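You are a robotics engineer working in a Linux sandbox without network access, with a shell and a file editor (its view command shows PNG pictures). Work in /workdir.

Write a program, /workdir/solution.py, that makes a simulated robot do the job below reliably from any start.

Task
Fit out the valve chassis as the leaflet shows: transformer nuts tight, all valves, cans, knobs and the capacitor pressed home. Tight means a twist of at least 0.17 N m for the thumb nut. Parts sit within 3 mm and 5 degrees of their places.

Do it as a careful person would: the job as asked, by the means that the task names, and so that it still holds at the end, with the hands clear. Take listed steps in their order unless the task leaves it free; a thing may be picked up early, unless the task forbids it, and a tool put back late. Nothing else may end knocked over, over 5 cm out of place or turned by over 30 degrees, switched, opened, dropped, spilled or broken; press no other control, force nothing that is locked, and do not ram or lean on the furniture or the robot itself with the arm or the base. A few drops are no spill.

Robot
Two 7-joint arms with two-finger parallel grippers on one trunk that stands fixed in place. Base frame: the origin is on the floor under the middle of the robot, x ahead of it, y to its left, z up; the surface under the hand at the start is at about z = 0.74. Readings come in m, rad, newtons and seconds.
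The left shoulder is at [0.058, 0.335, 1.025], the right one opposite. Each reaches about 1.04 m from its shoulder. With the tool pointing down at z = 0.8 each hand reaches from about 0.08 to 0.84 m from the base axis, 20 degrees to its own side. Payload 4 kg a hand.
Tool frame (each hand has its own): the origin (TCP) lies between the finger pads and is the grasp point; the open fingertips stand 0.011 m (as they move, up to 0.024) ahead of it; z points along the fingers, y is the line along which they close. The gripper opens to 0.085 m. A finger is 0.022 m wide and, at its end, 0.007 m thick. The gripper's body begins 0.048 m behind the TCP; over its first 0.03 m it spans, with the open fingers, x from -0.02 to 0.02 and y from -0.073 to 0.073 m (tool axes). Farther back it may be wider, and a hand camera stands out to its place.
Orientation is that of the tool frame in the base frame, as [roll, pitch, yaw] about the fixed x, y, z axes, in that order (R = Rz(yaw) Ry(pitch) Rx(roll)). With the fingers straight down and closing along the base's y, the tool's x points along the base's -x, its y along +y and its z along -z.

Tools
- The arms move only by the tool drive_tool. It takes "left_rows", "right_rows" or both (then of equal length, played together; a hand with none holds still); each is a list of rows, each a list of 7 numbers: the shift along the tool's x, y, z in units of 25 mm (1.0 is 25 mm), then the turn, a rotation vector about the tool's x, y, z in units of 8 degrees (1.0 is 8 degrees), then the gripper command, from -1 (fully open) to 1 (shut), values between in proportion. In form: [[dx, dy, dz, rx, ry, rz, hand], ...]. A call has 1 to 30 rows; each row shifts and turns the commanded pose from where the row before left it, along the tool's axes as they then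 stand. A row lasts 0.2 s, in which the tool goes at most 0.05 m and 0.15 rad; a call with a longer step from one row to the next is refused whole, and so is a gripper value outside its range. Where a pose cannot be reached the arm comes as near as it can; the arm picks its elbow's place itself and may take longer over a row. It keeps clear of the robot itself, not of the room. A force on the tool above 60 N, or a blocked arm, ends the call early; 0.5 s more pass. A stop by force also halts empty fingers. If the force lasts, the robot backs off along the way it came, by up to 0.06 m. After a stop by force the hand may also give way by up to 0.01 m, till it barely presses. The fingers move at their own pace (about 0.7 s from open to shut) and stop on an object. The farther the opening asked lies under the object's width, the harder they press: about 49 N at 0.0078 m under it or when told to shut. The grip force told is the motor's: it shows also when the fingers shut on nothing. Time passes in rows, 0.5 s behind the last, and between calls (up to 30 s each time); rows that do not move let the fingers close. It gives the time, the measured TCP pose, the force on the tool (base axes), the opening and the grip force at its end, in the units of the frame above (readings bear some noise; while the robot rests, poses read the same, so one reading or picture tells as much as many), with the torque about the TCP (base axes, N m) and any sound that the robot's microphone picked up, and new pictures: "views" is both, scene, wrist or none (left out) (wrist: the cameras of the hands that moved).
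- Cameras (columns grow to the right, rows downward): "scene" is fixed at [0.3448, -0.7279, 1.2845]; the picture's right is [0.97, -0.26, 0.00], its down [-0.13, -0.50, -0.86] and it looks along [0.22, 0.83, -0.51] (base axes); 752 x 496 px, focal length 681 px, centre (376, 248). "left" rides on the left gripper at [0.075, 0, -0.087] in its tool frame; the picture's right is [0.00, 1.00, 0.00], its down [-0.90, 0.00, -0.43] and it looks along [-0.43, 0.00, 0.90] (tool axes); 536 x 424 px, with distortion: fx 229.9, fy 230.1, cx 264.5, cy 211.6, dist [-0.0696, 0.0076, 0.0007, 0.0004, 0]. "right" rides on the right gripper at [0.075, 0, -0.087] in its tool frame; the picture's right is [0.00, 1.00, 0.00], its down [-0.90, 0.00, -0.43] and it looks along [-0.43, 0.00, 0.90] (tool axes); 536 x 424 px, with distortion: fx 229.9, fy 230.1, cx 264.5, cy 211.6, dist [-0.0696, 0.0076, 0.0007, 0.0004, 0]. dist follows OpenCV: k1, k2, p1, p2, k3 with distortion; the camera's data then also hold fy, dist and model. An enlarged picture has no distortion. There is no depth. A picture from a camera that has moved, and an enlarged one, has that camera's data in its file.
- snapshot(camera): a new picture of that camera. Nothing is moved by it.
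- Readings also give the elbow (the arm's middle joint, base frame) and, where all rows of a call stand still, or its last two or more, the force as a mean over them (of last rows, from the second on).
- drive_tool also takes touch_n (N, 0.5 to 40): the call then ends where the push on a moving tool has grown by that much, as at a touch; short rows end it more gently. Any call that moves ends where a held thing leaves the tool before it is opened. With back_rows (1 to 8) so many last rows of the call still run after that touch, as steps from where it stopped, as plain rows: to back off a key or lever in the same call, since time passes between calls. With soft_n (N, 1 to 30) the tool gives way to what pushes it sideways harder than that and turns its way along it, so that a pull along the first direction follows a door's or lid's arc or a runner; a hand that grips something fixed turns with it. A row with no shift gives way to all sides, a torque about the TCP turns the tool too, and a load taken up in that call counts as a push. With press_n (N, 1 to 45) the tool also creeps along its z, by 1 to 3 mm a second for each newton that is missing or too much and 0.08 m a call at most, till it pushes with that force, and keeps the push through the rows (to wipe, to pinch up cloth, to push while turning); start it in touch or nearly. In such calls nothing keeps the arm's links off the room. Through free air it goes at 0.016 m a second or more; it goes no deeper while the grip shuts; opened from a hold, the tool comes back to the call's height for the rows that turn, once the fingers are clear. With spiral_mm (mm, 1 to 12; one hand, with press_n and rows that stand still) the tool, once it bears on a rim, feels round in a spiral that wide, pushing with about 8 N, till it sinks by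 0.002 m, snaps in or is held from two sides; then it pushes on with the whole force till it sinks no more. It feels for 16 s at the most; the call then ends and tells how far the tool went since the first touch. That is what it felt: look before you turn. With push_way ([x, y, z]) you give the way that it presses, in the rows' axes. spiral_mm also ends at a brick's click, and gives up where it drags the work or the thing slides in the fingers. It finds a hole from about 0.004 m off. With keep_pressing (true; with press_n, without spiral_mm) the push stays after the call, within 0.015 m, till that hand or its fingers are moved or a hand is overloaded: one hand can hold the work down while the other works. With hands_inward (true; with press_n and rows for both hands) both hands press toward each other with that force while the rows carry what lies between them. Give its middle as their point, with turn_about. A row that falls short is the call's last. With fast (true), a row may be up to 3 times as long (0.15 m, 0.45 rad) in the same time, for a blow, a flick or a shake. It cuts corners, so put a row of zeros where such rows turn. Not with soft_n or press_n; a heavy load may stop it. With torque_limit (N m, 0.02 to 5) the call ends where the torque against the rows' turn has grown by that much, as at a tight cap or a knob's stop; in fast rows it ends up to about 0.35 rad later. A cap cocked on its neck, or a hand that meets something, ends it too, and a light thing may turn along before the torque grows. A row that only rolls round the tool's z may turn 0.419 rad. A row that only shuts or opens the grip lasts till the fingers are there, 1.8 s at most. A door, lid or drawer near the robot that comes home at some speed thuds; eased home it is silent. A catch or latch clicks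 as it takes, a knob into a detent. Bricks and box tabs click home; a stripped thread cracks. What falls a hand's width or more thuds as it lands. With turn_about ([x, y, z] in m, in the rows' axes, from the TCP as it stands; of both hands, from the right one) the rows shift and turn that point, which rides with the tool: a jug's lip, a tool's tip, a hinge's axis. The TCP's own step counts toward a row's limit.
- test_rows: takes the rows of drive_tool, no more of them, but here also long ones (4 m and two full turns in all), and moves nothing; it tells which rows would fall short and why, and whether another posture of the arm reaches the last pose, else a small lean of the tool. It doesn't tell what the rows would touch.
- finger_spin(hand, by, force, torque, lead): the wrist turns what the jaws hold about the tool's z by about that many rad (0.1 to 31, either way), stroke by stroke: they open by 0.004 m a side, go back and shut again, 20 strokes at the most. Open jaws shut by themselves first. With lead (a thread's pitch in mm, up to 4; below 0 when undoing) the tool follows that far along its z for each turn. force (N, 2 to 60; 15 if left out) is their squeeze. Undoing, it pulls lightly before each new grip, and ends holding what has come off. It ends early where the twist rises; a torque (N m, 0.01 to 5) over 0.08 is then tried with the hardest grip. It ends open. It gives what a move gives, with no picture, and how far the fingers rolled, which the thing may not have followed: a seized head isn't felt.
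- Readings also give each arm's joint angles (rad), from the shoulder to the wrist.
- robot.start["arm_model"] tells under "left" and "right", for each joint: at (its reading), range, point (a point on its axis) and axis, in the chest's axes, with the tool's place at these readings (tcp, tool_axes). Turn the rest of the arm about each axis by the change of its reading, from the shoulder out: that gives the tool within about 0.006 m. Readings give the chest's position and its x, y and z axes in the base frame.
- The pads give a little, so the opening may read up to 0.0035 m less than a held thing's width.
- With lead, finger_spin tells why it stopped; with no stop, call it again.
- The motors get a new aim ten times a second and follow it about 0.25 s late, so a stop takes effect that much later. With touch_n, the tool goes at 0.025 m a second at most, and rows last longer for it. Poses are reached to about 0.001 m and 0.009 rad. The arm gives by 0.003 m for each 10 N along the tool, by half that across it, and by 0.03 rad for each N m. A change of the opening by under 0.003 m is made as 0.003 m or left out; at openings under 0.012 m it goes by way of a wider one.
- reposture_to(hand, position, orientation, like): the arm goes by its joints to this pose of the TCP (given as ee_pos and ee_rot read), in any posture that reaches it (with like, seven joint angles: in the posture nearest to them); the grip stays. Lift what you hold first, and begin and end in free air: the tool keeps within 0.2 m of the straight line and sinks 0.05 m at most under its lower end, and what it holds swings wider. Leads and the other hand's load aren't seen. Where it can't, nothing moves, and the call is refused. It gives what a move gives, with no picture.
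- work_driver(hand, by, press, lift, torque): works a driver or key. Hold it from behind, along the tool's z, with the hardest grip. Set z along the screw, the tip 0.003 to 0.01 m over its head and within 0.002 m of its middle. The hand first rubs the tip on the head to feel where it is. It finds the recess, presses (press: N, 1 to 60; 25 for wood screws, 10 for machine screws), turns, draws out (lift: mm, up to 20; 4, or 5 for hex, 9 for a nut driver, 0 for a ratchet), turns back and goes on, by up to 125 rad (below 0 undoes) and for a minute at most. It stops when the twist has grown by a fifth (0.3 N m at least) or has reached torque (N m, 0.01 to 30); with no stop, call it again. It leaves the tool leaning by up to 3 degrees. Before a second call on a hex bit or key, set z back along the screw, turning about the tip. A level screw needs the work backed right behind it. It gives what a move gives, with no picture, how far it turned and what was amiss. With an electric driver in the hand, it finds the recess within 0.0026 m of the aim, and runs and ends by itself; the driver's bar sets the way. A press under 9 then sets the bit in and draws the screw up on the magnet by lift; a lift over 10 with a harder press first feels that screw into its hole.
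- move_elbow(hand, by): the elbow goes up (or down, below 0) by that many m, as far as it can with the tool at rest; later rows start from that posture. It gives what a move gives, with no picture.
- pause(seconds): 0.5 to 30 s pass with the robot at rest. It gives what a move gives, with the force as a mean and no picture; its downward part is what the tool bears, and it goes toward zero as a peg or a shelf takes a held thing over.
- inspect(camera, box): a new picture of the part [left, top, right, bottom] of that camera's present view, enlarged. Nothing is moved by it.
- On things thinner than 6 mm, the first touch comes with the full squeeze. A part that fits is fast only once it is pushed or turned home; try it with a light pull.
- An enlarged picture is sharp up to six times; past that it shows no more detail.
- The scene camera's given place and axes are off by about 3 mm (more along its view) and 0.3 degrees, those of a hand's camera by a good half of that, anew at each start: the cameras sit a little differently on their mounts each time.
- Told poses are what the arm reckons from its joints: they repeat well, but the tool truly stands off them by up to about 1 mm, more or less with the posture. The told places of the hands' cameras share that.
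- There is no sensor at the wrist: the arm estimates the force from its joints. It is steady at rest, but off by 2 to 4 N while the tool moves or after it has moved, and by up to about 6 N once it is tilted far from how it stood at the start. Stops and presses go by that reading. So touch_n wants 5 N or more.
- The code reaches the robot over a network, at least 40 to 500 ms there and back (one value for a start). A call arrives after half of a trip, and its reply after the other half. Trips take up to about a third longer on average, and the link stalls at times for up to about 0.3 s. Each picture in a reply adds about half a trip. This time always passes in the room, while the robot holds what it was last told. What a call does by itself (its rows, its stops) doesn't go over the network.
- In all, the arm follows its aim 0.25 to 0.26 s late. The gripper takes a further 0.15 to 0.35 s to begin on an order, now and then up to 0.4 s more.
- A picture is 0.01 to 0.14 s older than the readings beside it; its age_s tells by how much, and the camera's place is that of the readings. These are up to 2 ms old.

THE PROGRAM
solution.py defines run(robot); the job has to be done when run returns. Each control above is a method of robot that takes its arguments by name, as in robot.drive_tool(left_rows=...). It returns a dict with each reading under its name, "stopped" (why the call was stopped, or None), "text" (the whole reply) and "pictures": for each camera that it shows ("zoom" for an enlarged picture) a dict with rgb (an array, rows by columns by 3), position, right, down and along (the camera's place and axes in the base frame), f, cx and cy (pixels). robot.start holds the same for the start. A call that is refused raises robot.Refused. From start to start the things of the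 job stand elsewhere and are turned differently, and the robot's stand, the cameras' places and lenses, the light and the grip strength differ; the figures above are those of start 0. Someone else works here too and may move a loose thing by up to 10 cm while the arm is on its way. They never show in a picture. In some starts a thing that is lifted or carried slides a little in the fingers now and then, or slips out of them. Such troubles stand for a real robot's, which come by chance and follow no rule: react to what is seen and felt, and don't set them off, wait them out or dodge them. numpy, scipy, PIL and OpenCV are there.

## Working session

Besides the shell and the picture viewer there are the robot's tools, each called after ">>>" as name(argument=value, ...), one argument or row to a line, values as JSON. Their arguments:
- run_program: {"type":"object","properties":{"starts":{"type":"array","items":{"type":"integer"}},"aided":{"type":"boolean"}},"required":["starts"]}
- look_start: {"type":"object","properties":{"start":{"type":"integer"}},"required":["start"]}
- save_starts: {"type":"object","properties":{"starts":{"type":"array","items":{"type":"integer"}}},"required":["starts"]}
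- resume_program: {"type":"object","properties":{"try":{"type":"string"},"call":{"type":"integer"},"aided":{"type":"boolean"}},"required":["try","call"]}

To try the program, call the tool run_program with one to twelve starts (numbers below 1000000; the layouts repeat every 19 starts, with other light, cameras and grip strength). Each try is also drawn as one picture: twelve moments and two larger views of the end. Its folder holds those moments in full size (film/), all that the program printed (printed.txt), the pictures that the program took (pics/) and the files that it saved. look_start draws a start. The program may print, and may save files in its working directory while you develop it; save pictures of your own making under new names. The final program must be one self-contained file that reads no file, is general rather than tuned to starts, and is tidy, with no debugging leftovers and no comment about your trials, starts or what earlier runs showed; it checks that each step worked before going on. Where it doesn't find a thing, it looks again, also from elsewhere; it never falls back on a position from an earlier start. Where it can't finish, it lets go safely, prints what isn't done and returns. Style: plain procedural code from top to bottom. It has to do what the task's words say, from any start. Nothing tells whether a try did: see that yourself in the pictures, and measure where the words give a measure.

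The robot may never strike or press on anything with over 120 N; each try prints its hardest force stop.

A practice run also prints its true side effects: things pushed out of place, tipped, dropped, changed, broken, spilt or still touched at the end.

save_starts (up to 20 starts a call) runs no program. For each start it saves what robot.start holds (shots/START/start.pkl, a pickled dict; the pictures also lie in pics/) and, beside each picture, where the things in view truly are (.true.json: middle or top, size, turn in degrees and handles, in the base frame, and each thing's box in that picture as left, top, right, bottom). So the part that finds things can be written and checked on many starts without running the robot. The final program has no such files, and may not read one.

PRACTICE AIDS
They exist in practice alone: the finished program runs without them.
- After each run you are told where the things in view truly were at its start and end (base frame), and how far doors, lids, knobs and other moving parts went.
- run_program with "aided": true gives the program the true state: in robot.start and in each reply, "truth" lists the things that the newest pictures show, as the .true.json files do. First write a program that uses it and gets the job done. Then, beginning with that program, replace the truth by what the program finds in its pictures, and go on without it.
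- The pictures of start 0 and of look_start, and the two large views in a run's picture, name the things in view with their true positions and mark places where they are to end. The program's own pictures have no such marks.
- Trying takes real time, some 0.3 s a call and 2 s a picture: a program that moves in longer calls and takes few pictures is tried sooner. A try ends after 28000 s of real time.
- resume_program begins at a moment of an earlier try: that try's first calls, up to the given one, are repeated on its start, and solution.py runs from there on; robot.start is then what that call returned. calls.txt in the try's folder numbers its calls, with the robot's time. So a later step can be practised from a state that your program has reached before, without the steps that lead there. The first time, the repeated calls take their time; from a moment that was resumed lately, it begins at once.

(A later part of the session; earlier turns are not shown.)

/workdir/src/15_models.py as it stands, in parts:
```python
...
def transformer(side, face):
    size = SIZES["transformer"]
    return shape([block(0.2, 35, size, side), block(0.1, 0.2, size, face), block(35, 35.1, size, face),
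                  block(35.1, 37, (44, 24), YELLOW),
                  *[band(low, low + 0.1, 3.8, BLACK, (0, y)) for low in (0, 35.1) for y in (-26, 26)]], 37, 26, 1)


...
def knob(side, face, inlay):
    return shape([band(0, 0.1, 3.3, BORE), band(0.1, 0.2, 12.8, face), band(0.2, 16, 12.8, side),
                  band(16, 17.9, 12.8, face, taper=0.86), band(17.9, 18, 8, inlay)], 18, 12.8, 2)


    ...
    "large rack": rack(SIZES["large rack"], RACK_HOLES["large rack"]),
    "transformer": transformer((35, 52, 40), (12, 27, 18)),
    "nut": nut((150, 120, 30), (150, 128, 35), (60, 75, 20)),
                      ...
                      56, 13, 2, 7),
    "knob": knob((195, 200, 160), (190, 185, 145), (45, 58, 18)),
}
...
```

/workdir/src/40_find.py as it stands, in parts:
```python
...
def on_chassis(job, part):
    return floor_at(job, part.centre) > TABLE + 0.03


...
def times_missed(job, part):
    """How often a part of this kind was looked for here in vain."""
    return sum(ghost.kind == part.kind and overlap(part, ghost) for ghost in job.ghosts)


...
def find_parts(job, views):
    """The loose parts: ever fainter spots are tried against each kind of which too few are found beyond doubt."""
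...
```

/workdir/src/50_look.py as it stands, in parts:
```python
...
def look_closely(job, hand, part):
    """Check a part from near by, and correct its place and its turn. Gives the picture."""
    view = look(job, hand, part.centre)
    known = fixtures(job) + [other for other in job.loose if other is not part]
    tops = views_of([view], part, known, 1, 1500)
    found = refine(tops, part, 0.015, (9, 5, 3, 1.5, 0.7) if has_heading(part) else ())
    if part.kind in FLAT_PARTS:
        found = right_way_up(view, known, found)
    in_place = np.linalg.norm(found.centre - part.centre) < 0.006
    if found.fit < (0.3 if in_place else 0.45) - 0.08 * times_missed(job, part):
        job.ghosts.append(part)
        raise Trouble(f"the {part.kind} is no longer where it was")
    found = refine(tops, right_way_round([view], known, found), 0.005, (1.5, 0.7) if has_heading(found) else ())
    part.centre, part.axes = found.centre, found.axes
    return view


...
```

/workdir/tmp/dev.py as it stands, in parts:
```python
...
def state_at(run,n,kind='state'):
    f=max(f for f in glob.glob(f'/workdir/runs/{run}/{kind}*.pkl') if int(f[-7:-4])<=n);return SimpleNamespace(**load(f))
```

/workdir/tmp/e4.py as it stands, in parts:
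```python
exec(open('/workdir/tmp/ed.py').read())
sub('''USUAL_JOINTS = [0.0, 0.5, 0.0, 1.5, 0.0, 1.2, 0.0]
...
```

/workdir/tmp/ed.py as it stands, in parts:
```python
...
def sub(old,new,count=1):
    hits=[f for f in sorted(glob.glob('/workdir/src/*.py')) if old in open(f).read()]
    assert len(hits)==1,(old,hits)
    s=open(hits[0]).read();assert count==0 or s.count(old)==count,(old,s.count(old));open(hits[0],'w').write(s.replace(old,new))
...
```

```bash
cd /workdir && cat src/70_act.py src/90_run.py; cat exp/dev.py
```

```text
# ---------------------------------------------------------------- handling parts

def heard(job, sound):
    return sound in job.now.get("heard", "")


def close_on(job, hand, width):
    """Shut the jaws. Tells whether they hold something of this width; if not, they open again and back off."""
    if -0.0033 < set_grip(job, hand, 0.0) - width < 0.06 * width:
        return True
    let_go(job, hand, max(width + 0.01 - job.now[hand + "_width"], 0.006))
    glide(job, hand, backed_off(job.aim[hand], 0.05))
    return False


def feel_toward(job, hand, goal):
    """Go gently to a pose; if something is in the way, back out."""
    start = job.aim[hand]
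    if glide(job, hand, goal, touch_n=10) and apart(job.aim[hand], goal)[0] > 0.004:
        glide(job, hand, start)
        raise Trouble("something is in the way of the fingers")


def take_hold(job, hand, part, rest):
    """Note how a part sits in the jaws, and how it would rest if it were put down."""
    job.hold[hand] = hold_of(part, pose_of(job, hand))
    job.hold[hand].rest = rest


def lift(job, hand, part):
    """Raise the part in the jaws, gently. Tells whether it came up, and goes back if it proves to be fast."""
    start, most = job.aim[hand], 20 if part.kind == "transformer" else 9
    if glide(job, hand, within_reach(hand, shifted(start, 0.025 * UP), part.kind), touch_n=most):
        glide(job, hand, start)
        return False
    job.failed_grasps.pop()
    return True


def pick(job, plan, place):
    """Look at the part from above its grasp, choose the grasp again by what is seen, and take the part."""
    part = plan.part
    ends_unknown = place and is_lying(part) and not SHAPES[part.kind].dome
    for _ in range(5):
        job.opening[plan.hand] = plan.way.opening
        if ends_unknown:
            look_at_end(job, plan.hand, part)
        else:
            send(job, plan.hand, plan.hover)
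            look_closely(job, plan.hand, part)
        ends_unknown, earlier, plan = False, plan, plan_pick(job, part, place)
        if plan.cost == np.inf:
            job.failed_grasps.append(earlier.way.pose)
            raise Trouble(f"there is no room for the fingers round the {part.kind}")
        if alike(job.aim[plan.hand], plan.hover, 0.025, 0.3):
            break
    else:
        raise Trouble(f"the {part.kind} looks different each time")
    hand, pose = plan.hand, plan.way.pose
    job.opening[hand] = plan.way.opening
    job.failed_grasps.append(pose)
    glide(job, hand, backed_off(pose, 0.035))
    feel_toward(job, hand, pose)
    if not close_on(job, hand, plan.way.width):
        job.ghosts.append(part)
        raise Trouble(f"the jaws did not close on a {part.kind}")
    job.loose = [other for other in job.loose if other is not part]
    take_hold(job, hand, part, tipped(plan.hold) if capsized(part) else carried(plan.hold, pose).axes)
    return plan


def nudge(job, part):
    """Draw a hemmed-in part toward the open, with the shut fingertips lightly on top of it."""
    hand, pose, shift = plan_nudge(job, part)
    job.opening[hand] = 0.0
    send(job, hand, shifted(pose, 0.06 * UP))
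    if glide(job, hand, shifted(pose, -0.008 * UP), touch_n=6) and height_above(job, hand, pose) < 0.008:
        touching = shifted(job.aim[hand], -0.003 * UP)
        drive(job, {hand: [touching] + line_to(touching, shifted(touching, shift), 0.004)}, soft_n=12)
    withdraw(job, hand, 0.05)


def put_aside(job, hand, pickers):
    """Set the held part down on the bench."""
    hold, pose = job.hold[hand], plan_aside(job, hand, pickers)
    send(job, hand, shifted(pose, 0.03 * UP))
    glide(job, hand, shifted(pose, -0.012 * UP), touch_n=7)
    let_go(job, hand, 0.014)
    job.loose.append(carried(hold, pose))
    withdraw(job, hand, 0.05)


def hand_over(job, giver, receiving):
    """The other hand takes the part over its top. Both pairs of jaws centre it, one across the other."""
    taker, model = OTHER[giver], SHAPES[receiving.kind]
    giving, taking, waiting = plan_handover(job, giver, receiving)
    job.opening[taker] = 2 * model.radius + 0.028
    travel(job, {giver: giving, taker: waiting})
    feel_toward(job, taker, taking)
    if not close_on(job, taker, 2 * model.radius):
        raise Trouble(f"the other hand did not get hold of the {receiving.kind}")
    take_hold(job, taker, carried(job.hold[giver], pose_of(job, giver)), np.eye(3))
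    let_go(job, giver, 0.02)
    glide(job, giver, backed_off(giving, 0.06))


# ---------------------------------------------------------------- fitting parts

def approach(job, hand, place):
    """Carry the held part over its place and measure the chassis from there. Gives the pose that brings it home.

    If too little of the chassis shows there, the other hand looks for it."""
    hold = job.hold[hand]
    rise = hover_rise(job, hold.kind, place) * UP
    for looked_round in (False, True):
        angle = best_placing(job, hand, hold, place)[1]
        if angle is None:
            raise Trouble(f"the place of the {hold.kind} is out of reach")
        planned = carrying(hold, spot_on(job.chassis, *place), job.chassis.axes @ yawed(angle))
        send(job, hand, within_reach(hand, shifted(planned, rise)))
        view = look(job, hand, spot_on(job.chassis, *place[:2], PLATE), zoom=1.15)
        if fit_chassis(job, [view], 0.008, [carried(hold, pose_of(job, hand))]) >= 2 or looked_round:
            break
        find_chassis_again(job, OTHER[hand])
    home = carrying(hold, spot_on(job.chassis, *place), job.chassis.axes @ yawed(angle))
    glide(job, hand, within_reach(hand, shifted(home, rise)))
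    return home


def height_above(job, hand, home):
    return job.now[hand + "_ee_pos"][2] - home[0][2]


def lower(job, hand, home, entry, force):
    """Go down till the part, which may first touch `entry` above its home, bears on something."""
    glide(job, hand, within_reach(hand, shifted(home, (entry + 0.012) * UP)))
    glide(job, hand, shifted(home, -0.012 * UP), touch_n=force)


def push(job, hand, way, force, rows, **options):
    """Press with this force. Unless the call ends in a stop, the arm's aim is left beyond the tool by its give."""
    start = job.aim[hand]
    stopped = drive(job, {hand: [start] * rows}, press_n=force, push_way=(way @ start[1]).tolist(), **options)
    job.give = way * (0.0 if stopped else max(job.now[hand + "_force"][2], 0) / ARM_STIFFNESS)


def press(job, hand, force, rows=5):
    """Press down, slanting toward the shoulder against the arm's outward give. Tells whether something snapped in."""
    push(job, hand, unit(PRESS_SLANT * unit((SHOULDER[hand] - job.aim[hand][0]) * [1, 1, 0]) - UP), force, rows)
    return heard(job, "snap")


def withdraw(job, hand, rise):
    """Go straight up from where the tool stands."""
    start = pose_of(job, hand)
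    job.aim[hand], job.give = shifted(job.aim[hand], job.give), np.zeros(3)
    drive(job, {hand: [start] + line_to(start, within_reach(hand, shifted(start, rise * UP)), 0.025)})
    job.aim[hand] = pose_of(job, hand)


def drop_over_stud(job, hand, home, entry, seated, force):
    """Lower a part over its stud, feeling round for it till the part is no more than `seated` above its home."""
    for _ in range(3):
        lower(job, hand, home, entry, force)
        if height_above(job, hand, home) > seated:
            push(job, hand, -UP, 10, 3, spiral_mm=3)
        if height_above(job, hand, home) < seated + 0.002:
            return
        withdraw(job, hand, 0.015)
    raise Trouble(f"the {job.hold[hand].kind} does not go over its stud")


def seat_transformer(job, hand, home):
    drop_over_stud(job, hand, home, 0.046, 0.012, 12)
    let_go(job, hand, 0.01)


def set_nut_on(job, hand, home):
    """Set the nut on its stud and run it down."""
    drop_over_stud(job, hand, home, 0.011, 0.0072, 6)
    nut = carried(job.hold[hand], pose_of(job, hand))
    let_go(job, hand, 0.008)
    withdraw(job, hand, 0.003)
    job.turned = 0.0
    tighten(job, hand, nut.centre, home[1])


def tighten(job, hand, centre, axes):
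    """Take a nut on its stud by its upper part, and turn it till it has run down the thread and is tight."""
    height = TABLE + 0.0906 + tip_ahead(0.025)
    feel_toward(job, hand, (np.array([*centre[:2], height]), axes))
    for _ in range(6):
        job.now = job.robot.finger_spin(hand=hand, by=20, force=15, torque=0.25, lead=0.8)
        job.aim[hand], job.opening[hand] = pose_of(job, hand), job.now[hand + "_width"]
        job.turned += job.now["fingers rolled"]
        stop = job.now["stopped"] or ""
        if "nothing" in stop or job.opening[hand] < 0.028:
            break
        if "twist" in stop and job.turned > 15:
            return
        if "twist" in stop:
            job.now = job.robot.finger_spin(hand=hand, by=-3, force=30)
            job.aim[hand] = pose_of(job, hand)
        elif job.aim[hand][0][2] < height - 0.0045:
            glide(job, hand, shifted(job.aim[hand], (height - 0.004 - job.aim[hand][0][2]) * UP))
    let_go(job, hand, 0.034 - job.now[hand + "_width"])
    raise Trouble("the nut did not run down its stud")


def press_harder(job, hand, home):
    """Press a part that stands in its socket for longer and, if need be, with more force than the jaws can hold.

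    A valve then slides up in them till the palm bears on its dome; a flat top is pressed with the fingertips."""
    part = carried(job.hold[hand], home)
    model = SHAPES[part.kind]
    if press(job, hand, GRIP_SHARE * job.now[hand + "_grip_force"], rows=10):
        return let_go(job, hand, 0.008)
    if not model.dome:
        let_go(job, hand, 0.008)
        withdraw(job, hand, 0.035)
        set_grip(job, hand, 0.0)
        on_top = part.centre + model.length / 2 * UP - home[1] @ lowest_tip(home[1]), home[1]
        lower(job, hand, on_top, 0.002, 6)
        if height_above(job, hand, on_top) < -0.004:
            raise Trouble(f"the {part.kind} did not stay in its socket")
    if not heard(job, "snap") and not press(job, hand, 45, rows=15):
        raise Trouble(f"the {part.kind} does not snap in")
    if model.dome:
        let_go(job, hand, 0.008)


def press_home(job, hand, home):
    """Press the held part in. If it doesn't snap in, try all round, and press harder where it is in its socket."""
    hold, heights = job.hold[hand], []
    entry = {"screening can": 0.054, "knob": 0.011}.get(hold.kind, 0.0065)
    offsets = [np.zeros(3)] + [0.0022 * heading(angle) for angle in np.radians([0, 180, 60, 240, 120, 300])]
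    offsets += [far * offset for far in (2, 3) for offset in offsets[1:3]]
    for offset in offsets * 2:
        goal = shifted(home, home[1] @ offset * [1, 1, 0])
        lower(job, hand, goal, entry, 6)
        touched, force = height_above(job, hand, home), GRIP_SHARE * job.now[hand + "_grip_force"]
        if touched < 0.03 and (heard(job, "snap") or press(job, hand, force)):
            return let_go(job, hand, 0.008)
        heights.append(height_above(job, hand, home))
        sank = heights[-1] < max(0.001, min(max(touched, *heights[-3:]) - 0.0023, 0.011))
        lowest = len(heights) >= len(offsets) and heights[-1] < min(min(heights) + 0.0006, max(heights) - 0.001)
        if touched < 0.03 and (sank or lowest or hold.kind == "screening can"):
            return press_harder(job, hand, goal)
        if len(heights) == len(offsets) and (np.ptp(heights) < 0.001 or min(heights) > 0.03):
            break
        withdraw(job, hand, 0.01)
    raise Trouble(f"the {hold.kind} does not find its socket")


def finish_in_place(job, hand, part, kind, place):
    """A part that is fast at its place is pressed as far home as it goes; a nut has caught its thread."""
    try:
        if part.kind != kind or np.linalg.norm(part.centre - spot_on(job.chassis, *place)) > 0.012:
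            raise Trouble(f"the {part.kind} does not come up")
        if kind == "nut":
            let_go(job, hand, 0.008)
            tighten(job, hand, part.centre, tool_axes(job.aim[hand][1][:, 0], -UP))
        else:
            with suppress(Trouble):
                press_harder(job, hand, job.aim[hand])
    finally:
        if job.hold[hand]:
            let_go(job, hand, 0.008)
        withdraw(job, hand, 0.06)
    job.fitted.append((kind, place))


def install(job, hand, place):
    """Bring the held part to its place and make it fast there."""
    kind = job.hold[hand].kind
    home = approach(job, hand, place)
    try:
        {"transformer": seat_transformer, "nut": set_nut_on}.get(kind, press_home)(job, hand, home)
    finally:
        withdraw(job, hand, max(hover_rise(job, kind, place) - height_above(job, hand, home), 0.01))
    if heard(job, "pop"):
        raise Trouble(f"the {kind} came out again")
    job.fitted.append((kind, place))


# ---------------------------------------------------------------- the job

def choose_pick(job, kind, place):
    """The easiest part of this kind, or else a neighbour that has to go first; and the place that it is meant for."""
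    parts = [part for part in job.loose if part.kind == kind]
    if not parts:
        raise Trouble(f"no loose {kind} is to be seen")
    in_the_way = [part for part in parts if on_chassis(job, part)]
    centres = np.array([part.centre for part in parts])
    neighbours = [other for other in job.loose if other.kind != kind and clearance(centres, solids_of(other)) < 0.06]
    for choice, goal in ((in_the_way, place), (parts, place), (neighbours, None)):
        hopeful = [part for part in choice
                   if sum(np.linalg.norm(pose[0] - part.centre) < 0.05 for pose in job.failed_grasps) < 3]
        plans = [plan for plan in (plan_pick(job, part, goal) for part in hopeful) if plan.cost < np.inf]
        if plans:
            return min(plans, key=lambda plan: plan.cost), goal
    job.failed_grasps = []
    nudge(job, parts[0])
    raise Trouble(f"the {kind} had to be drawn into the open")


def fit_part(job, kind, place):
    """Fetch a part of this kind, by way of a handier spot if need be, and fit it at its place."""
    for _ in range(5):
        plan = pick(job, *choose_pick(job, kind, place))
        if not lift(job, plan.hand, plan.part):
            return finish_in_place(job, plan.hand, plan.part, kind, place)
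        if plan.aside:
            put_aside(job, plan.hand, pickers_for(job, kind, place))
            if capsized(plan.part):
                raise Trouble(f"the {plan.part.kind} had to be tipped over")
            continue
        if plan.receiving:
            hand_over(job, plan.hand, plan.receiving)
        return install(job, OTHER[plan.hand] if plan.receiving else plan.hand, place)
    raise Trouble(f"no grasp brings the {kind} to its place")


def free_hands(job):
    """Put down whatever the hands still hold."""
    for hand in HANDS:
        if job.hold[hand]:
            put_aside(job, hand, HANDS)


def run(robot):
    """Take the leaflet's steps one by one. After any setback, look the whole bench over and try again."""
    job = SimpleNamespace(robot=robot, now=robot.start, chassis=None, furniture=[], loose=[], fitted=[], wall=0.67,
                          ghosts=[], failed_grasps=[], sweeps=0, calibrated=False, give=np.zeros(3), turned=0.0,
                          mount={hand: np.zeros(6) for hand in HANDS}, hold=dict.fromkeys(HANDS),
                          opening=dict.fromkeys(HANDS, FULL_OPEN))
    job.aim = {hand: pose_of(job, hand) for hand in HANDS}
    unsure, setbacks = True, 0
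    while len(job.fitted) < len(STEPS) and setbacks < 12:
        try:
            if unsure:
                free_hands(job)
                survey(job)
            fit_part(job, *STEPS[len(job.fitted)])
            unsure, setbacks = False, 0
        except (Trouble, robot.Refused) as trouble:
            print(f"Setback: {trouble}.")
            unsure, setbacks = True, setbacks + 1
    for kind, _ in STEPS[len(job.fitted):]:
        print(f"Not done: {kind}.")
    try:
        free_hands(job)
        travel(job, {hand: parked(hand) for hand in HANDS})
    except (Trouble, robot.Refused) as trouble:
        print(f"The hands are not clear: {trouble}.")

# ================= development harness
import os,pickle,time,traceback,json
np.set_printoptions(suppress=True,linewidth=250,precision=4,legacy='1.25')
START=int(os.getcwd().rsplit('start',1)[1].split('_')[0]) if 'start' in os.getcwd() else 0
CFG=json.load(open('/workdir/exp/cfg.json'))
MINE=CFG.get(str(START),CFG.get('all',{}))
if 'steps' in MINE: STEPS=[STEPS[i] for i in MINE['steps']]
if 'weak' in MINE: GRIP_SHARE=MINE['weak']
if 'slant' in MINE: PRESS_SLANT=MINE['slant']
LOG=open('log.txt','w');T0=time.time();JOB=[None]
DROPPED=set();_rs=np.random.RandomState(START);PLAN=[('hand_over' if _rs.rand()<.3 else 'approach',_rs.uniform(.35,1.1)) for _ in range(18)]
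def log(*a): print(*a,file=LOG,flush=True)
BASE={'stopped','text','time_s','truth','pictures','chest position','chest axes'}|{h+k for h in HANDS for k in ('_ee_pos','_ee_rot','_force','_wrist_torque','_width','_grip_force','_joint angles','_elbow')}
class Spy:
    def __init__(s,r): s.r=r;s.start=r.start;s.Refused=r.Refused;s.n=0;s.last=r.start
    def __getattr__(s,name):
        def call(**k):
            fn='>'.join(f.name for f in traceback.extract_stack()[:-1] if f.name in OURS and f.name not in('run','drive','glide','send','fit_part','call','install'))
            job=JOB[0];drop=None
            if name=='drive_tool' and MINE.get('drops') and job and 'travel' in fn and len(job.fitted) not in DROPPED:
                phase,frac=PLAN[len(job.fitted)];h=[h for h in HANDS if job.hold[h] and h+'_rows' in k]
                if h and (phase in fn or 'approach' in fn):
                    h=h[0];DROPPED.add(len(job.fitted));rows=k[h+'_rows'];cut=max(int(frac*len(rows))-2,0);g=1-2*(s.last[h+'_width']+.014)/.085
                    for a in [a for a in k if a.endswith('t_rows')]: k[a]=(k[a]+[[0]*6+k[a][-1][6:]]*4)[:cut+4]
                    k[h+'_rows']=k[h+'_rows'][:cut]+[r[:6]+[max(g,-1)] for r in k[h+'_rows'][cut:]];drop=h;log('--- INJECTED DROP',fn,cut,len(rows))
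            try: r=getattr(s.r,name)(**k);s.n+=1
            except s.Refused as e: log('REFUSED',name,fn,e);raise
            if drop: r['stopped']='the held thing left the tool'
            if name=='inspect':
                pickle.dump(dict(r['pictures']['zoom'],hand=k['camera'],fn=fn),open(f'pic{s.n:03d}.pkl','wb'));log(s.n,fn,'PIC',k['camera']);return r
            hs=[h for h in HANDS if h+'_rows' in k or k.get('hand')==h];opt={a:b for a,b in k.items() if 'rows' not in a and a not in('views','push_way','hand')}
            log(s.n,round(r['time_s'],1),fn,name[:5],max([len(k[a]) for a in k if a.endswith('t_rows')]+[0]),opt or '',*[f"{h[0].upper()} {np.array(r[h+'_ee_pos'])} F{r[h+'_force']} w{r[h+'_width']} g{r[h+'_grip_force']} J{np.round(r[h+'_joint angles'],2)}" for h in hs],
                ('STOP '+r['stopped'][-70:]) if r['stopped'] else '',{a:r[a] for a in r if a not in BASE and 'allow' not in a and 'mean' not in a} or '')
            s.last=r;return r
        return call
OURS={n for n,f in list(globals().items()) if callable(f) and getattr(f,'__module__',None)==run.__module__}
def state(job): return {k:v for k,v in job.__dict__.items() if k not in('robot','now')}
def wrap(name,before=None,after=None):
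    f=globals()[name]
    def w(*a,**k):
        if before: before(*a,**k)
        r=f(*a,**k)
        if after: after(r,*a,**k)
        return r
    globals()[name]=w
def brief(p): return f"{p.kind} {p.centre} ax{np.round(p.axes[:,2],2)} fit {p.fit:.2f}"
def b_fit(job,kind,place):
    JOB[0]=job
    log('=== STEP',len(job.fitted),kind,'call',job.robot.n,'real',round(time.time()-T0));d=state(job);d['views']=[];pickle.dump(d,open(f'state{job.robot.n:03d}.pkl','wb'))
wrap('fit_part',b_fit)
def a_survey(r,job):
    log('chassis',job.chassis.centre,np.degrees(turn_vector(job.chassis.axes)[2]),'mount',job.mount,'wall',job.wall,[(f.kind,round(f.fit,2)) for f in job.furniture]);[log('  ',brief(p)) for p in job.loose]
    pickle.dump(state(job),open(f'survey{job.robot.n:03d}.pkl','wb'))
wrap('survey',None,a_survey)
wrap('find_parts',lambda job,views:setattr(job,'views',views))
wrap('look_closely',lambda job,hand,p:log('  before',brief(p)),lambda r,job,hand,p:log('  after ',brief(p)))
wrap('pick',None,lambda p,job,*a:log('  picked',p.hand,'cost',round(p.cost,1),'way',round(p.way.cost,1),'aside',p.aside,'hold',brief(p.hold),'recv',p.receiving and brief(p.receiving)))
wrap('approach',None,lambda r,job,*a:log('  home',r[0],'chassis',job.chassis.centre,round(np.degrees(turn_vector(job.chassis.axes)[2]),2)))
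_Ti=Trouble.__init__
Trouble.__init__=lambda s,m:(log('!!! TROUBLE',m),_Ti(s,m))[1]
if 'load' in MINE:
    _survey=survey
    def survey(job):
        if MINE.get('load'):
            job.__dict__.update(pickle.load(open(MINE.pop('load'),'rb')));job.aim={h:pose_of(job,h) for h in HANDS}
        else: _survey(job)
if MINE.get('capsize'):
    _fp=fit_part;TODO=dict(MINE['capsize']);_bs=base_shows
    def fit_part(job,kind,place):
        global base_shows
        if TODO.get(kind):
            TODO[kind]-=1;parts=[p for p in job.loose if p.kind==kind];p=next((p for p in parts if capsized(p)),parts[0]);p.axes=flipped(p).axes;log('--- CAPSIZING',brief(p))
            job.loose=[q for q in job.loose if q.kind!=kind or q is p];base_shows=lambda *a:not _bs(*a)
        elif kind in TODO and any(capsized(p) for p in job.loose if p.kind==kind): job.loose=[q for q in job.loose if q.kind!=kind or capsized(q)]
        try: _fp(job,kind,place)
        finally: base_shows=_bs
_run=run
def run(robot):
    try: _run(Spy(robot))
    except Exception: traceback.print_exc(limit=-4,file=LOG);LOG.flush();raise
    log('END real',round(time.time()-T0))
```

```bash
cd /workdir && cat tmp/ed.py && cat > tmp/e5.py <<'EOF'
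exec(open('/workdir/tmp/ed.py').read())
sub('''"transformer": transformer((35, 52, 40), (12, 27, 18)),''','''"transformer": transformer((52, 72, 55), (12, 27, 18)),''')
sub('''knob((195, 200, 160), (190, 185, 145), (45, 58, 18))''','''knob((190, 186, 150), (160, 155, 120), (45, 58, 18))''')
sub('''    if found.fit < (0.3 if in_place else 0.45) - 0.08 * times_missed(job, part):''',
'''    if found.fit < (0.3 if in_place else 0.45) - 0.12 * on_chassis(job, part) - 0.08 * times_missed(job, part):''')
EOF
python3 tmp/e5.py; git status 2>/dev/null | head -3; cat tmp/mock.py | head -120; cat tmp/evaldrop.py
```

```text
import re,glob
def sub(old,new,count=1):
    hits=[f for f in sorted(glob.glob('/workdir/src/*.py')) if old in open(f).read()]
    assert len(hits)==1,(old,hits)
    s=open(hits[0]).read();assert count==0 or s.count(old)==count,(old,s.count(old));open(hits[0],'w').write(s.replace(old,new))
def fn(name,new):
    """replace a top-level function by new text (may hold several functions, or be empty)"""
    hits=[f for f in sorted(glob.glob('/workdir/src/*.py')) if re.search(rf'^def {name}\(',open(f).read(),re.M)]
    assert len(hits)==1,(name,hits)
    s=open(hits[0]).read();m=re.search(rf'^def {name}\(.*?(?=\n\n\n|\n\Z|\Z)',s,re.M|re.S)
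    s=s[:m.start()]+new.strip('\n')+s[m.end():] if new.strip() else s[:m.start()].rstrip('\n')+s[m.end():]
    open(hits[0],'w').write(s)
import sys,copy,traceback
exec(open('/workdir/tmp/dev.py').read())
from scipy.spatial import cKDTree
class Mock:
    class Refused(Exception): pass
    def __init__(s,i):
        s.w=load(f'/workdir/data/world{i}.pkl');s.items=s.w.loose;s.t=0;s.cpu=time.process_time();s.cput=0;s.calls=0;s.warn=[];s.done=[]
        TI=load('/workdir/tmp/truthitems.pkl')[i]
        extra=[p for p in s.items if p.kind=='nut']+[max((p for p in s.items if p.kind=='knob'),key=lambda p:min(np.linalg.norm(p.centre-q.centre) for q in TI if q.kind=='knob'))]
        s.items=[thing(q.kind,q.centre,q.axes) for q in TI[1:]]+extra
        for p in s.items:
            if is_lying(p): p.axes=tool_axes(UP,p.axes[:,2]*[1,1,0]);p.centre[2]=TABLE+SHAPES[p.kind].radius
            else: p.axes=tool_axes(p.axes[:,0],UP*np.sign(p.axes[2,2]))
        R=tool_axes(heading(np.pi),-UP)
        R=Rotation.from_euler('xyz',[-3.141,0,-3.14]).as_matrix()
        s.pose={'left':(np.array([.469,.274,1.043]),R),'right':(np.array([.43,-.16,1.075]),R)}
        s.width=dict.fromkeys(HANDS,.085);s.held=dict.fromkeys(HANDS);s.start=s.reply()
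    def reply(s,stopped=None,**k):
        r=dict(time_s=s.t,stopped=stopped,text='',**k)
        for h in HANDS:
            r[h+'_ee_pos']=s.pose[h][0].tolist();r[h+'_ee_rot']=Rotation.from_matrix(s.pose[h][1]).as_euler('xyz').tolist();r[h+'_width']=s.width[h]
            r[h+'_joint angles']=[0]*6+[SIDE[h]*posture(h,s.pose[h])[2]];r[h+'_elbow']=[0,0,1.4];r[h+'_force']=[0,0,0];r[h+'_grip_force']=55
        s.cpu=time.process_time();return r
    def enter(s):
        d=time.process_time()-s.cpu;s.cput+=d;s.t+=d+.3;s.calls+=1
    def say(s,m):
        fn=[f.name for f in traceback.extract_stack() if 'src/' in f.filename and f.name not in('run','drive','glide','send','fit_part')]
        s.warn.append(f"[{len(s.done)}] {'>'.join(fn)}: {m}")
    def solids(s,skip=()):
        return [(np.array([0.6,s.w.wall+.5,1.]),np.eye(3),np.array([1,.5,1.]))]+[x for it in [s.w.chassis]+s.w.furniture+s.items if not any(it is k for k in skip) for x in solids_of(it)]
    def drive_tool(s,left_rows=None,right_rows=None,views=None,touch_n=None,press_n=None,**k):
        s.enter();rows={h:r for h,r in zip(HANDS,(left_rows,right_rows)) if r};n=len(next(iter(rows.values())));assert n<=30
        stopped=None;heard='';worst={}
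        def note(k,v,lim):
            if v<lim: worst[k]=min(worst.get(k,9),round(v,4))
        for i in range(n):
            s.t+=.2
            for h,R in rows.items():
                r=np.array(R[i]);d=r[:3]*.025;a=r[3:6]*np.radians(8)
                if np.linalg.norm(d)>.05 or np.linalg.norm(a)>.15: raise s.Refused(f'long step {np.linalg.norm(d)} {np.linalg.norm(a)}')
                p,Q=s.pose[h];old=posture(h,s.pose[h]);s.pose[h]=(p+Q@d,Q@turn(a));st,be,ro,ti=posture(h,s.pose[h])
                note(h+' stretch',.735-st,0);note(h+' near',st-.25,0);note(h+' roll',3.0-abs(ro),0);note(h+' bend',2.05-be,0);note(h+' rolljump',1-abs(ro-old[2]),0)
                w=(1-r[6])/2*.085;it=s.held[h]
                if it and w>it[2]-.001:
                    s.held[h]=None
                    if s.held[OTHER[h]] is None and getattr(it[0],'home',0): s.done.append(it[0])
                if not s.held[h]:
                    if w<s.width[h]-.003 and w<.005:
                        tip=s.pose[h][0]+s.pose[h][1][:,2]*.018
                        c=min(s.items,key=lambda q:clearance(tip[None],solids_of(q)))
                        if clearance(tip[None],solids_of(c))<.006:
                            y=s.pose[h][1][:,1]@c.axes;M=SHAPES[c.kind]
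                            w=(.052 if abs(y[0])>.7 else .072) if c.kind=='transformer' else M.length if abs(y[2])>.7 else 2*M.radius
                            s.held[h]=(c,thing(c.kind,(c.centre-s.pose[h][0])@s.pose[h][1],s.pose[h][1].T@c.axes),w);w-=.001
                    s.width[h]=w
                it=s.held[h]
                if it:
                    c=carried(it[1],s.pose[h]);M=SHAPES[c.kind]
                    if (touch_n or press_n) and (press_n or (Q@d)[2]<0):
                        loc=(c.centre-s.w.chassis.centre)@s.w.chassis.axes*1000
                        pl=[p for k_,p in STEPS if k_==c.kind and np.hypot(*(loc[:2]-p[:2]))<3]
                        if pl and c.axes[2,2]>.99:
                            z=TABLE+pl[0][2]/1000+(0 if press_n else {'transformer':0,'nut':.006}.get(c.kind,.005))
                            if c.centre[2]<z or press_n: s.pose[h]=shifted(s.pose[h],UP*(z-c.centre[2]));stopped='touch';heard='snap'*bool(press_n);it[0].home=1
                        low=c.centre[2]-(M.radius if is_lying(c) else M.length/2)
                        if low<TABLE-.0005: s.pose[h]=shifted(s.pose[h],UP*(TABLE-low));stopped='touch'
                    c=carried(it[1],s.pose[h]);it[0].centre,it[0].axes=c.centre,c.axes
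            pts={}
            for h in HANDS:
                near=[x[0] for x in s.held.values() if x];pts[h]=hand_points(s.pose[h],s.width[h])
                if h in rows:
                    tight=touch_n or press_n or n<5
                    so=[x for x in s.solids(near) if np.linalg.norm(x[0]-s.pose[h][0])<.3 or len(x[2])==3]
                    note(h+' hand',min(clearance(pts[h],so),pts[h][:,2].min()-TABLE),-.0012 if tight else 0.001)
                    if s.held[h] and not tight: note(h+' load',clearance(hand_points(s.pose[h],s.width[h],s.held[h][1])[len(pts[h]):],so),.004)
            if np.linalg.norm(s.pose['left'][0]-s.pose['right'][0])<.5: note('hands',cKDTree(pts['left']).query(pts['right'])[0].min(),.003 if n<5 or touch_n else .012)
            if stopped: break
        s.t+=.5+.8*(n==1)
        if worst: s.say(worst)
        return s.reply(stopped,**({'heard':heard} if heard else {}))
    def finger_spin(s,hand,**k):
        s.enter();c=s.done[-1];c.centre=c.centre-.006*UP;s.pose[hand]=shifted(s.pose[hand],-.0048*UP)
        return s.reply('the twist at the wrist rose to the torque asked for',**{'fingers rolled':37})
    def move_elbow(s,**k): s.enter();return s.reply()
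    def inspect(s,camera,box):
        s.enter();p,Q=s.pose[camera];z=536/(box[2]-box[0]);A=Rotation.from_matrix(Q@CAMERA_AXES).as_matrix()
        v=SimpleNamespace(position=p+Q@CAMERA_AT,axes=A,focal=230*z,centre=(np.array([264.5,211.6])-box[:2])*z,image=np.empty((424,536)))
        its=[it for it in [s.w.chassis]+s.w.furniture+s.items if ((it.centre+SHAPES[it.kind].points.reshape(-1,3)@it.axes.T-v.position)@A[:,2]).min()>.02]
        F=render(v,its);rgb=unfeat(F);pl=back_project(v,np.dstack(np.meshgrid(np.arange(536),np.arange(424))),TABLE);rgb[(pl[...,1]>s.w.wall)&(F[...,3]<.5)]=(120,140,180)
        s.reply();return dict(text='',stopped=None,pictures={'zoom':dict(rgb=rgb,position=v.position,right=A[:,0],down=A[:,1],along=A[:,2],f=v.focal,cx=v.centre[0]+.5,cy=v.centre[1]+.5)})
FAST='-p' not in sys.argv
if FAST:
    def survey(job):
        for h in HANDS: job.hold[h],job.opening[h]=None,.06
        m=job.robot;job.chassis=copy.deepcopy(m.w.chassis);job.furniture=m.w.furniture;job.wall=m.w.wall
        if '-s' in sys.argv: sweep(job);calibration_views(job)
        job.loose=[thing(p.kind,p.centre,p.axes) for p in m.items if not any(p is d for d in m.done)]
    def look_closely(job,hand,part):
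        q=min(job.robot.items,key=lambda q:np.linalg.norm(q.centre-part.centre));part.centre=q.centre.copy();part.axes=q.axes.copy() if q.axes[:,2]@part.axes[:,2]>0 else flipped(q).axes
        if strain(hand,job.aim[hand])>1.001: job.robot.say('strained look')
        return q
    def base_shows(q,can):
        ok=q.axes[:,2]@can.axes[:,2]>0
        if not ok: can.centre=can.centre-can.axes[:,2]*.0065*(SHAPES[can.kind].pins>0)
        return ok
    def fit_chassis(*a,**k): return 20
    def look(*a,**k): pass
_pick=pick
def pick(job,plan,place):
    p=_pick(job,plan,place);job.robot.log.append(f"{p.part.kind[:3]}{p.hand[0].upper()}{'h' if p.receiving else ''}{'A' if p.aside else ''}{p.cost:.0f}");return p
for i in [int(a) for a in sys.argv[1:] if a[0]!='-']:
    m=Mock(i);m.log=[]
    try: run(m)
    except Exception: traceback.print_exc(limit=-3)
    print(i,'done',len(m.done),'t',round(m.t),'cpu',round(m.cput),'calls',m.calls,' '.join(m.log));[print('   ',w) for w in m.warn[:4]];sys.stdout.flush()
import sys
exec(open('/workdir/tmp/dev.py').read())
from multiprocessing import Pool
def lying(kind,c,a): return thing(kind,c,yawed(np.radians(a))@turn([0,np.pi/2,0]))
T62=lying('tall valve',[.513,.051,.797],125)
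CASES={(57,124):thing('capacitor',[.443,.147,.8],np.eye(3)),(57,260):lying('tall valve',[.531,.053,.796],-30),(57,449):lying('knob',[.536,.289,.753],90),
 (58,196):lying('tall valve',[.55,.33,.751],-96),(58,318):'scr',(58,448):'scr',(58,509):'scr',(58,631):'scr',(58,660):'scr',
 (62,208):T62,(62,267):T62,(62,323):T62,(62,445):lying('knob',[.621,.222,.753],140),
 (64,132):lying('tall valve',[.57,.166,.796],-90),(64,161):lying('tall valve',[.57,.166,.796],-90),(64,190):lying('tall valve',[.57,.166,.796],-90),
 (64,332):thing('large valve',[.426,.002,.784],np.eye(3)),(64,594):lying('small valve',[.598,.211,.794],-12),(64,623):lying('small valve',[.598,.211,.794],-12),(64,752):thing('knob',[.661,.257,.794],np.eye(3))}
def one(key):
    job=state_at(f'021_start{key[0]}',key[1],'survey');old=job.loose;job.loose=[];job.ghosts=[];want=CASES[key];t=time.time()
    found=find_parts(job,job.views)
    new=[p for p in found if all(q.kind!=p.kind or np.linalg.norm(q.centre-p.centre)>.008 for q in old)]
    if want=='scr': near=[p for p in found if p.centre[2]>.8]
    else: near=[p for p in found if np.linalg.norm(p.centre-want.centre)<.03]
    miss=[k[:5] for k in PARTS if sum(p.kind==k for p in found)+sum(a==k for a,_ in job.fitted)<SHAPES[k].count]
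    def d(p): return f"{p.kind} {np.round(p.centre,3)} ax{np.round(p.axes[:,2],1)} f{p.fit:.2f}"
    err='' if want=='scr' else [f"{np.linalg.norm(p.centre-want.centre)*1000:.0f}mm {np.degrees(np.arccos(np.clip(p.axes[:,2]@want.axes[:,2],-1,1))):.0f}deg" for p in near]
    return f"{key} {time.time()-t:.0f}s {[d(p) for p in near]} {err} other new {[d(p) for p in new if all(p is not q for q in near)]} miss {miss}"
if __name__=='__main__':
    keys=[k for k in CASES if len(sys.argv)<2 or str(k[0]) in sys.argv or f'{k[0]}:{k[1]}' in sys.argv]
    with Pool(2) as p:
        for r in p.imap(one,keys): print(r.replace("'",""),flush=True)
```

```bash
cd /workdir && cat exp/e55.py; cat tmp/story.sh tmp/lg.sh tmp/sum.sh; cat tmp/evalflat.py; ls runs/025_start123 | head -30; cat runs/025_start123/printed.txt
```

```text
def _run(robot):
    job = SimpleNamespace(robot=robot, now=robot.start)
    job.__dict__.update(pickle.load(open('/workdir/runs/025_start55/state154.pkl','rb')))
    job.aim={h:pose_of(job,h) for h in HANDS};job.sweeps=0
    global look
    _look=look;look=lambda *a,**k:None
    sweep(job);calibration_views(job)
    for _ in range(2):
        for x in (-110,0,110): send(job,'right',viewpoint('right',spot_on(job.chassis,x,0,PLATE),.36))
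        travel(job,{h:parked(h) for h in HANDS})
    sweep(job);look=_look
    travel(job,{h:parked(h) for h in HANDS})
    for i in (3,4):
        try: fit_part(job,*STEPS[i])
        except Trouble: job.fitted.append(STEPS[i])
# story.sh RUN: picks, touches, troubles and what the surveys say about one kind
bash /workdir/tmp/lg.sh $1 "TROUBLE|INJECT|CAPSIZ|picked|^ $2 |after $2|spiral|stud>lower.*touch|finge|home |nudge.*(touch|soft)|close_on>set|put_aside .*touch|press.*(push|touch)|left the tool" 400 | sed -E 's/ F\[[^]]*\]//; s/ fit -1.00 recv None//; s/set_nut_on>(drop_over_stud>|tighten )?//; s/ chassis.*//; s/\{by: 20.*\.8\}//; s/\{the (left|right) tool.*//; s/STOP.*held from two.*/SANK/; s/; the commanded pose.*//; s/STOP e held thing left the tool/LOST/; s/\{touch_n: [0-9]+\}//;s/([0-9]\.[0-9])[0-9]{5,}/\1/' | cut -c1-150
# lg.sh RUN PATTERN [width]: compact log lines
sed -E "${NOJ-s/ J\[[^]]*\]//g;} s/\{.stopped in row[^}]*\}//; s/\{.stops so far[^}]*\}//; s/STOP ommanded pose now lies.*tool got/TOUCH/; s/hand out of reach, approached as far as the arm can/SHORT/; s/the (left|right) tool went since the first touch/went/; s/'//g; s/ drive / /; s/  +/ /g; s/\[ /[/g; s/ \]/]/g; s/([^0-9])0\.([0-9])/\1.\2/g; s/press_home>|approach>|pick>//; s/ mount.*wall/ wall/" runs/$1/log.txt | grep -E "$2" | cut -c1-${3:-170}
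# sum.sh RUNPREFIX: compact summary of harness logs
for d in /workdir/runs/$1_*; do echo "== $(basename $d)"; awk '/^=== STEP/{step=$3; if(n>1||hard)printf "[%s presses %d%s] ",last,n,hard?" HARD":""; n=0;hard=0;last=$3" "$4} /press>push/{n++} /press_harder/{hard=1} /^[0-9]+ [0-9]/{c=$1;t=$2} /TROUBLE/{printf "\n  step %s call %s t %s: %s\n",last,c,t,$0} /^END/{print "\n  "$0" sim "t} /Traceback|Error/{print}' $d/log.txt | grep -v '^$'; done
exec(open('/workdir/tmp/dev.py').read())
import re,os
LAB={'024_start104':dict(U=[50,201,371],D=[84,134,168],L=[221,281,334]),
 '024_start120':dict(U=[84,192,202,212,339],D=[71,118,163,270,272,301,356,395,435,473,517,519,521,550,583],L=[621,656,691,768,803]),
 '024_start121':dict(U=[87,360,451],D=[73,121,131,161,198,275,313,413,469]),
 '024_start117':dict(U=[136,287,507],D=[212],L=[173,175])}
def cases(runs):
    for d in sorted(glob.glob('/workdir/runs/0*')):
        r=d.split('/')[-1]
        if not any(r.startswith(x) for x in runs) or not os.path.exists(d+'/log.txt'): continue
        L=open(d+'/log.txt').read().split('\n')
        for i,l in enumerate(L):
            m=re.match(r'  before (transformer|nut|knob) \[(.*?)\] ax\[(.*?)\]',l)
            if m and 'PIC' in L[i+1] and (L[i+2].startswith('  after') or r in LAB):
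                n=int(L[i+1].split()[0]);lab=next((k for k,v in LAB.get(r,{}).items() if n in v),'?' if r[:3]>='024' else 'U')
                yield r,n,m[1],np.array(m[2].split(),float),np.array(m[3].split(),float),lab
def cls(p): return 'L' if is_lying(p) else 'U' if p.axes[2,2]>0 else 'D'
def prep(r,n,kind,c,ax):
    job=state_at(r,n);job.ghosts=[]
    part=min((p for p in job.loose if p.kind==kind),key=lambda p:np.linalg.norm(p.centre-c),default=None)
    axes=part.axes if part is not None and np.linalg.norm(part.centre-c)<.02 else (tool_axes(-UP,ax) if abs(ax[2])<.5 else np.eye(3))
    job.loose=[p for p in job.loose if p is not part]
    c=c.copy();c[2]=floor_at(job,c)+half_height(kind,axes)
    return job,pic(r,n,job.mount),thing(kind,c,axes)
if __name__=='__main__':
  for r,n,kind,c,ax,lab in cases(sys.argv[1:]):
    job,view,part=prep(r,n,kind,c,ax);known=fixtures(job)+job.loose;t=time.time()
    tops=views_of([view],part,known,1,1500);found=refine(tops,part,.015,(9,5,3,1.5,.7) if has_heading(part) else ())
    seen=[];_max=max
    def max(*a,**k):
        if len(a)==1 and isinstance(a[0],list) and len(a[0])<=6 and hasattr(a[0][0],'fit'): seen[:]=a[0]
        return _max(*a,**k)
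    best=right_way_up(view,known,found);del max
    fits=' '.join(f'{cls(w)}{w.fit:.2f}' for w in seen)
    print(r[4:],n,kind[:4],lab,'->',cls(best),'' if lab in('?',cls(best)) else 'WRONG',fits,np.round(best.axes[:2,2],1) if is_lying(best) else '',f'{time.time()-t:.1f}s' if len(sys.argv)>5 else '')
calls.txt
film
film.png
log.txt
pic002.pkl
pic003.pkl
pic005.pkl
pic006.pkl
pic008.pkl
pic009.pkl
pic011.pkl
pic012.pkl
pic014.pkl
pic015.pkl
pic017.pkl
pic018.pkl
pic020.pkl
pic021.pkl
pic023.pkl
pic024.pkl
pic026.pkl
pic027.pkl
pic029.pkl
pic031.pkl
pic033.pkl
pic035.pkl
pic037.pkl
pic044.pkl
pic045.pkl
pic047.pkl
Setback: the transformer slipped out of the fingers.
Setback: the jaws did not close on a transformer.
Setback: the transformer is no longer where it was.
Setback: no loose transformer is to be seen.
Setback: no loose transformer is to be seen.
Setback: no loose transformer is to be seen.
Setback: no loose transformer is to be seen.
Setback: no loose transformer is to be seen.
Setback: no loose transformer is to be seen.
Setback: no loose transformer is to be seen.
Setback: no loose transformer is to be seen.
Setback: no loose transformer is to be seen.
Not done: transformer.
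Not done: nut.
Not done: nut.
Not done: knob.
Not done: knob.
```

```bash
cd /workdir && cat tmp/dev.py; ls runs/025_start123 | grep -E 'survey|state' | tr '\n' ' '; bash tmp/story.sh 025_start123 transformer | head -30
```

```text
import sys,pickle,glob,time
import numpy as np
for f in sorted(glob.glob('/workdir/src/*.py')): exec(compile(open(f).read(),f,'exec'))
np.set_printoptions(suppress=True,linewidth=200,precision=4)
def load(f): return pickle.load(open(f,'rb'))
def survey_views(i):
    d=load(f'/workdir/data/survey{i}.pkl')
    return [make_view(p,p['hand'],np.zeros(6)) for p in d['pics']],d['truth']
def unfeat(F):
    F=F[...,:3]+np.array([10*(80-140)/368,10*(118-140)/368,np.log(368)])
    tot=np.exp(F[...,2]);a=F[...,0]*tot/10;b=F[...,1]*tot/10;g=(tot-30-a-b)/3
    return np.clip(np.stack([g+a,g,g+b],-1),0,255).astype(np.uint8)
def show(im,f='/workdir/tmp/m.png'): cv2.imwrite(f,np.ascontiguousarray(im[:,:,::-1]))
def grid(L,n):
    h=max(a.shape[0] for a in L);w=max(a.shape[1] for a in L);o=np.zeros((h*((len(L)+n-1)//n),w*n,3),np.uint8)
    for i,a in enumerate(L): o[i//n*h:i//n*h+a.shape[0],i%n*w:i%n*w+a.shape[1]]=a
    return o
cv2.setNumThreads(1)
np.set_printoptions(legacy='1.25')
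def pic(run,n,mount):
    p=load(f'/workdir/runs/{run}/pic{n:03d}.pkl');return make_view(p,p['hand'],mount[p['hand']])
def state_at(run,n,kind='state'):
    f=max(f for f in glob.glob(f'/workdir/runs/{run}/{kind}*.pkl') if int(f[-7:-4])<=n);return SimpleNamespace(**load(f))
state035.pkl state069.pkl state109.pkl state146.pkl state173.pkl state200.pkl state227.pkl state254.pkl state281.pkl state308.pkl state335.pkl state362.pkl survey035.pkl survey069.pkl survey109.pkl survey146.pkl survey173.pkl survey200.pkl survey227.pkl survey254.pkl survey281.pkl survey308.pkl survey335.pkl survey362.pkl  transformer [.7596 .4785 .7585] ax[0. 0. 1.] fit .89
 after transformer [.7593 .4771 .7585] ax[0. 0. 1.] fit .89
40 105.2 close_on>set_grip 1 L [.7582 .474 .7706] w.052 g56.4 
 picked left cost 1.7 way 1.6 aside False hold transformer [0. 0. .012] ax[-.26 0. -.97]
--- INJECTED DROP travel 7 16
42 111.3 travel 11 L [.6572 .3038 .8705] w.0664 g.1 STOP the held thing left the tool 
!!! TROUBLE the transformer slipped out of the fingers
 transformer [.7726 .3275 .7585] ax[0. 0. 1.] fit .42
 after transformer [.7783 .3264 .766] ax[-.86 -.51 -0.] fit .42
 after transformer [.7779 .327 .766] ax[-.71 -.71 -0.] fit .42
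 after transformer [.7779 .3322 .7585] ax[0. -0. -1.] fit .42
 after transformer [.7813 .3243 .7585] ax[0. -0. -1.] fit .42
80 197.2 close_on>set_grip 1 L [.7787 .3292 .7662] w.042 g55.6 
!!! TROUBLE the jaws did not close on a transformer
 transformer [.7777 .3255 .7585] ax[0. 0. 1.] fit .40
 after transformer [.7812 .3271 .766] ax[-.81 -.59 -0.] fit .40
 after transformer [.7677 .3166 .7585] ax[0. 0. 1.] fit .40
 after transformer [.792 .3142 .7585] ax[0. -0. -1.] fit .40
!!! TROUBLE the transformer is no longer where it was
!!! TROUBLE no loose transformer is to be seen
!!! TROUBLE no loose transformer is to be seen
!!! TROUBLE no loose transformer is to be seen
!!! TROUBLE no loose transformer is to be seen
!!! TROUBLE no loose transformer is to be seen
!!! TROUBLE no loose transformer is to be seen
!!! TROUBLE no loose transformer is to be seen
!!! TROUBLE no loose transformer is to be seen
!!! TROUBLE no loose transformer is to be seen
```

```bash
cd /workdir && cat > tmp/t123.py <<'EOF'
exec(open('/workdir/tmp/dev.py').read())
r='025_start123'
for n in (69,109,146,173,200):
    job=state_at(r,n,'survey');job.loose=[p for p in job.loose if p.kind!='transformer'];job.ghosts=[];t=time.time()
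    f=find_parts(job,job.views)
    print(n,[(np.round(p.centre,4),np.round(p.axes[2],2),np.round(p.axes[:,2],2),round(p.fit,2)) for p in f if p.kind=='transformer'],len(f),round(time.time()-t))
EOF
python3 tmp/t123.py; python3 tmp/evalflat.py 025_start123 025_start120 025_start122 | grep -v ' nut '
```

```text
69 [(array([0.7726, 0.3275, 0.7585]), array([0., 0., 1.]), array([0., 0., 1.]), 0.42)] 18 21
109 [(array([0.7777, 0.3255, 0.7585]), array([0., 0., 1.]), array([0., 0., 1.]), 0.4)] 18 24
146 [(array([0.7884, 0.3412, 0.7585]), array([ 0.,  0., -1.]), array([ 0., -0., -1.]), 0.45)] 18 22
173 [(array([0.7768, 0.3254, 0.7585]), array([0., 0., 1.]), array([0., 0., 1.]), 0.34)] 18 24
200 [(array([0.7778, 0.3255, 0.7585]), array([0., 0., 1.]), array([0., 0., 1.]), 0.41)] 18 26
start120 37 tran ? -> U  U0.92 D-1.61 L-0.51 L-0.62 L-1.57 L-1.85  
start120 71 tran ? -> U  U0.93 D-1.54 L-0.52 L-1.41 L-0.86 L-0.76  
start120 301 knob ? -> U  U0.94 D0.44 L0.37 L0.24  
start120 335 knob ? -> L  U0.33 D0.20 L0.40 L0.26 [ 1.  -0.2] 
start120 337 knob ? -> L  U0.25 D0.13 L0.41 L-0.10 [ 1.  -0.2] 
start120 371 knob ? -> U  U0.95 D0.37 L0.11 L0.05  
start120 470 knob ? -> L  U0.18 D0.31 L0.44 L0.44 [1. 0.] 
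start120 472 knob ? -> L  U0.21 D0.35 L0.48 L0.46 [1.  0.1] 
start120 557 knob ? -> L  U0.16 D0.30 L0.44 L0.43 [1. 0.] 
start120 559 knob ? -> L  U0.21 D0.31 L0.50 L0.43 [-0.1  1. ] 
start120 561 knob ? -> L  U0.17 D0.19 L0.51 L0.47 [0. 1.] 
start120 563 knob ? -> L  U0.21 D0.36 L0.48 L0.49 [0.4 0.9] 
start122 37 tran ? -> U  U0.94 D-1.70 L-0.12 L-0.59 L-1.30 L-1.39  
start122 71 tran ? -> U  U0.88 D-0.26 L-0.20 L-0.17 L0.11 L-0.27  
start122 81 tran ? -> U  U0.95 D-1.30 L0.00 L-0.51 L-1.26 L-1.11  
start122 274 knob ? -> U  U0.89 D0.27 L0.11 L0.01  
start122 308 knob ? -> U  U0.92 D0.42 L0.31 L0.23  
start122 322 knob ? -> U  U0.95 D0.36 L0.12 L0.06  
start122 356 knob ? -> U  U0.42 D0.19 L0.25 L0.25  
start122 388 knob ? -> U  U0.51 D0.09 L0.41 L0.20  
start122 448 knob ? -> L  U0.23 D0.39 L0.52 L0.53 [-1. -0.] 
start122 647 knob ? -> U  U0.52 D0.10 L0.44 L0.20  
start122 649 knob ? -> L  U0.23 D0.25 L0.58 L0.54 [0.1 1. ] 
start123 37 tran ? -> U  U0.83 D-1.91 L-1.00 L-1.14 L-1.00 L-0.78  
start123 71 tran ? -> D  U0.41 D0.51 L0.35 L0.39 L0.40 L0.20  
start123 73 tran ? -> L  U0.33 D0.55 L0.47 L0.46 L0.75 L0.33 [-0.7 -0.7] 
start123 75 tran ? -> L  U0.41 D0.54 L0.58 L0.59 L0.54 L0.49 [0.5 0.8] 
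start123 77 tran ? -> D  U0.36 D0.49 L0.49 L0.45 L0.48 L0.45  
start123 111 tran ? -> D  U0.40 D0.54 L0.36 L-1.00 L0.41 L-1.00  
start123 114 tran ? -> U  U0.49 D-1.13 L0.02 L-0.91 L-1.38 L-0.65  
start123 117 tran ? -> D  U0.40 D0.56 L0.39 L0.26 L0.33 L0.51  
```

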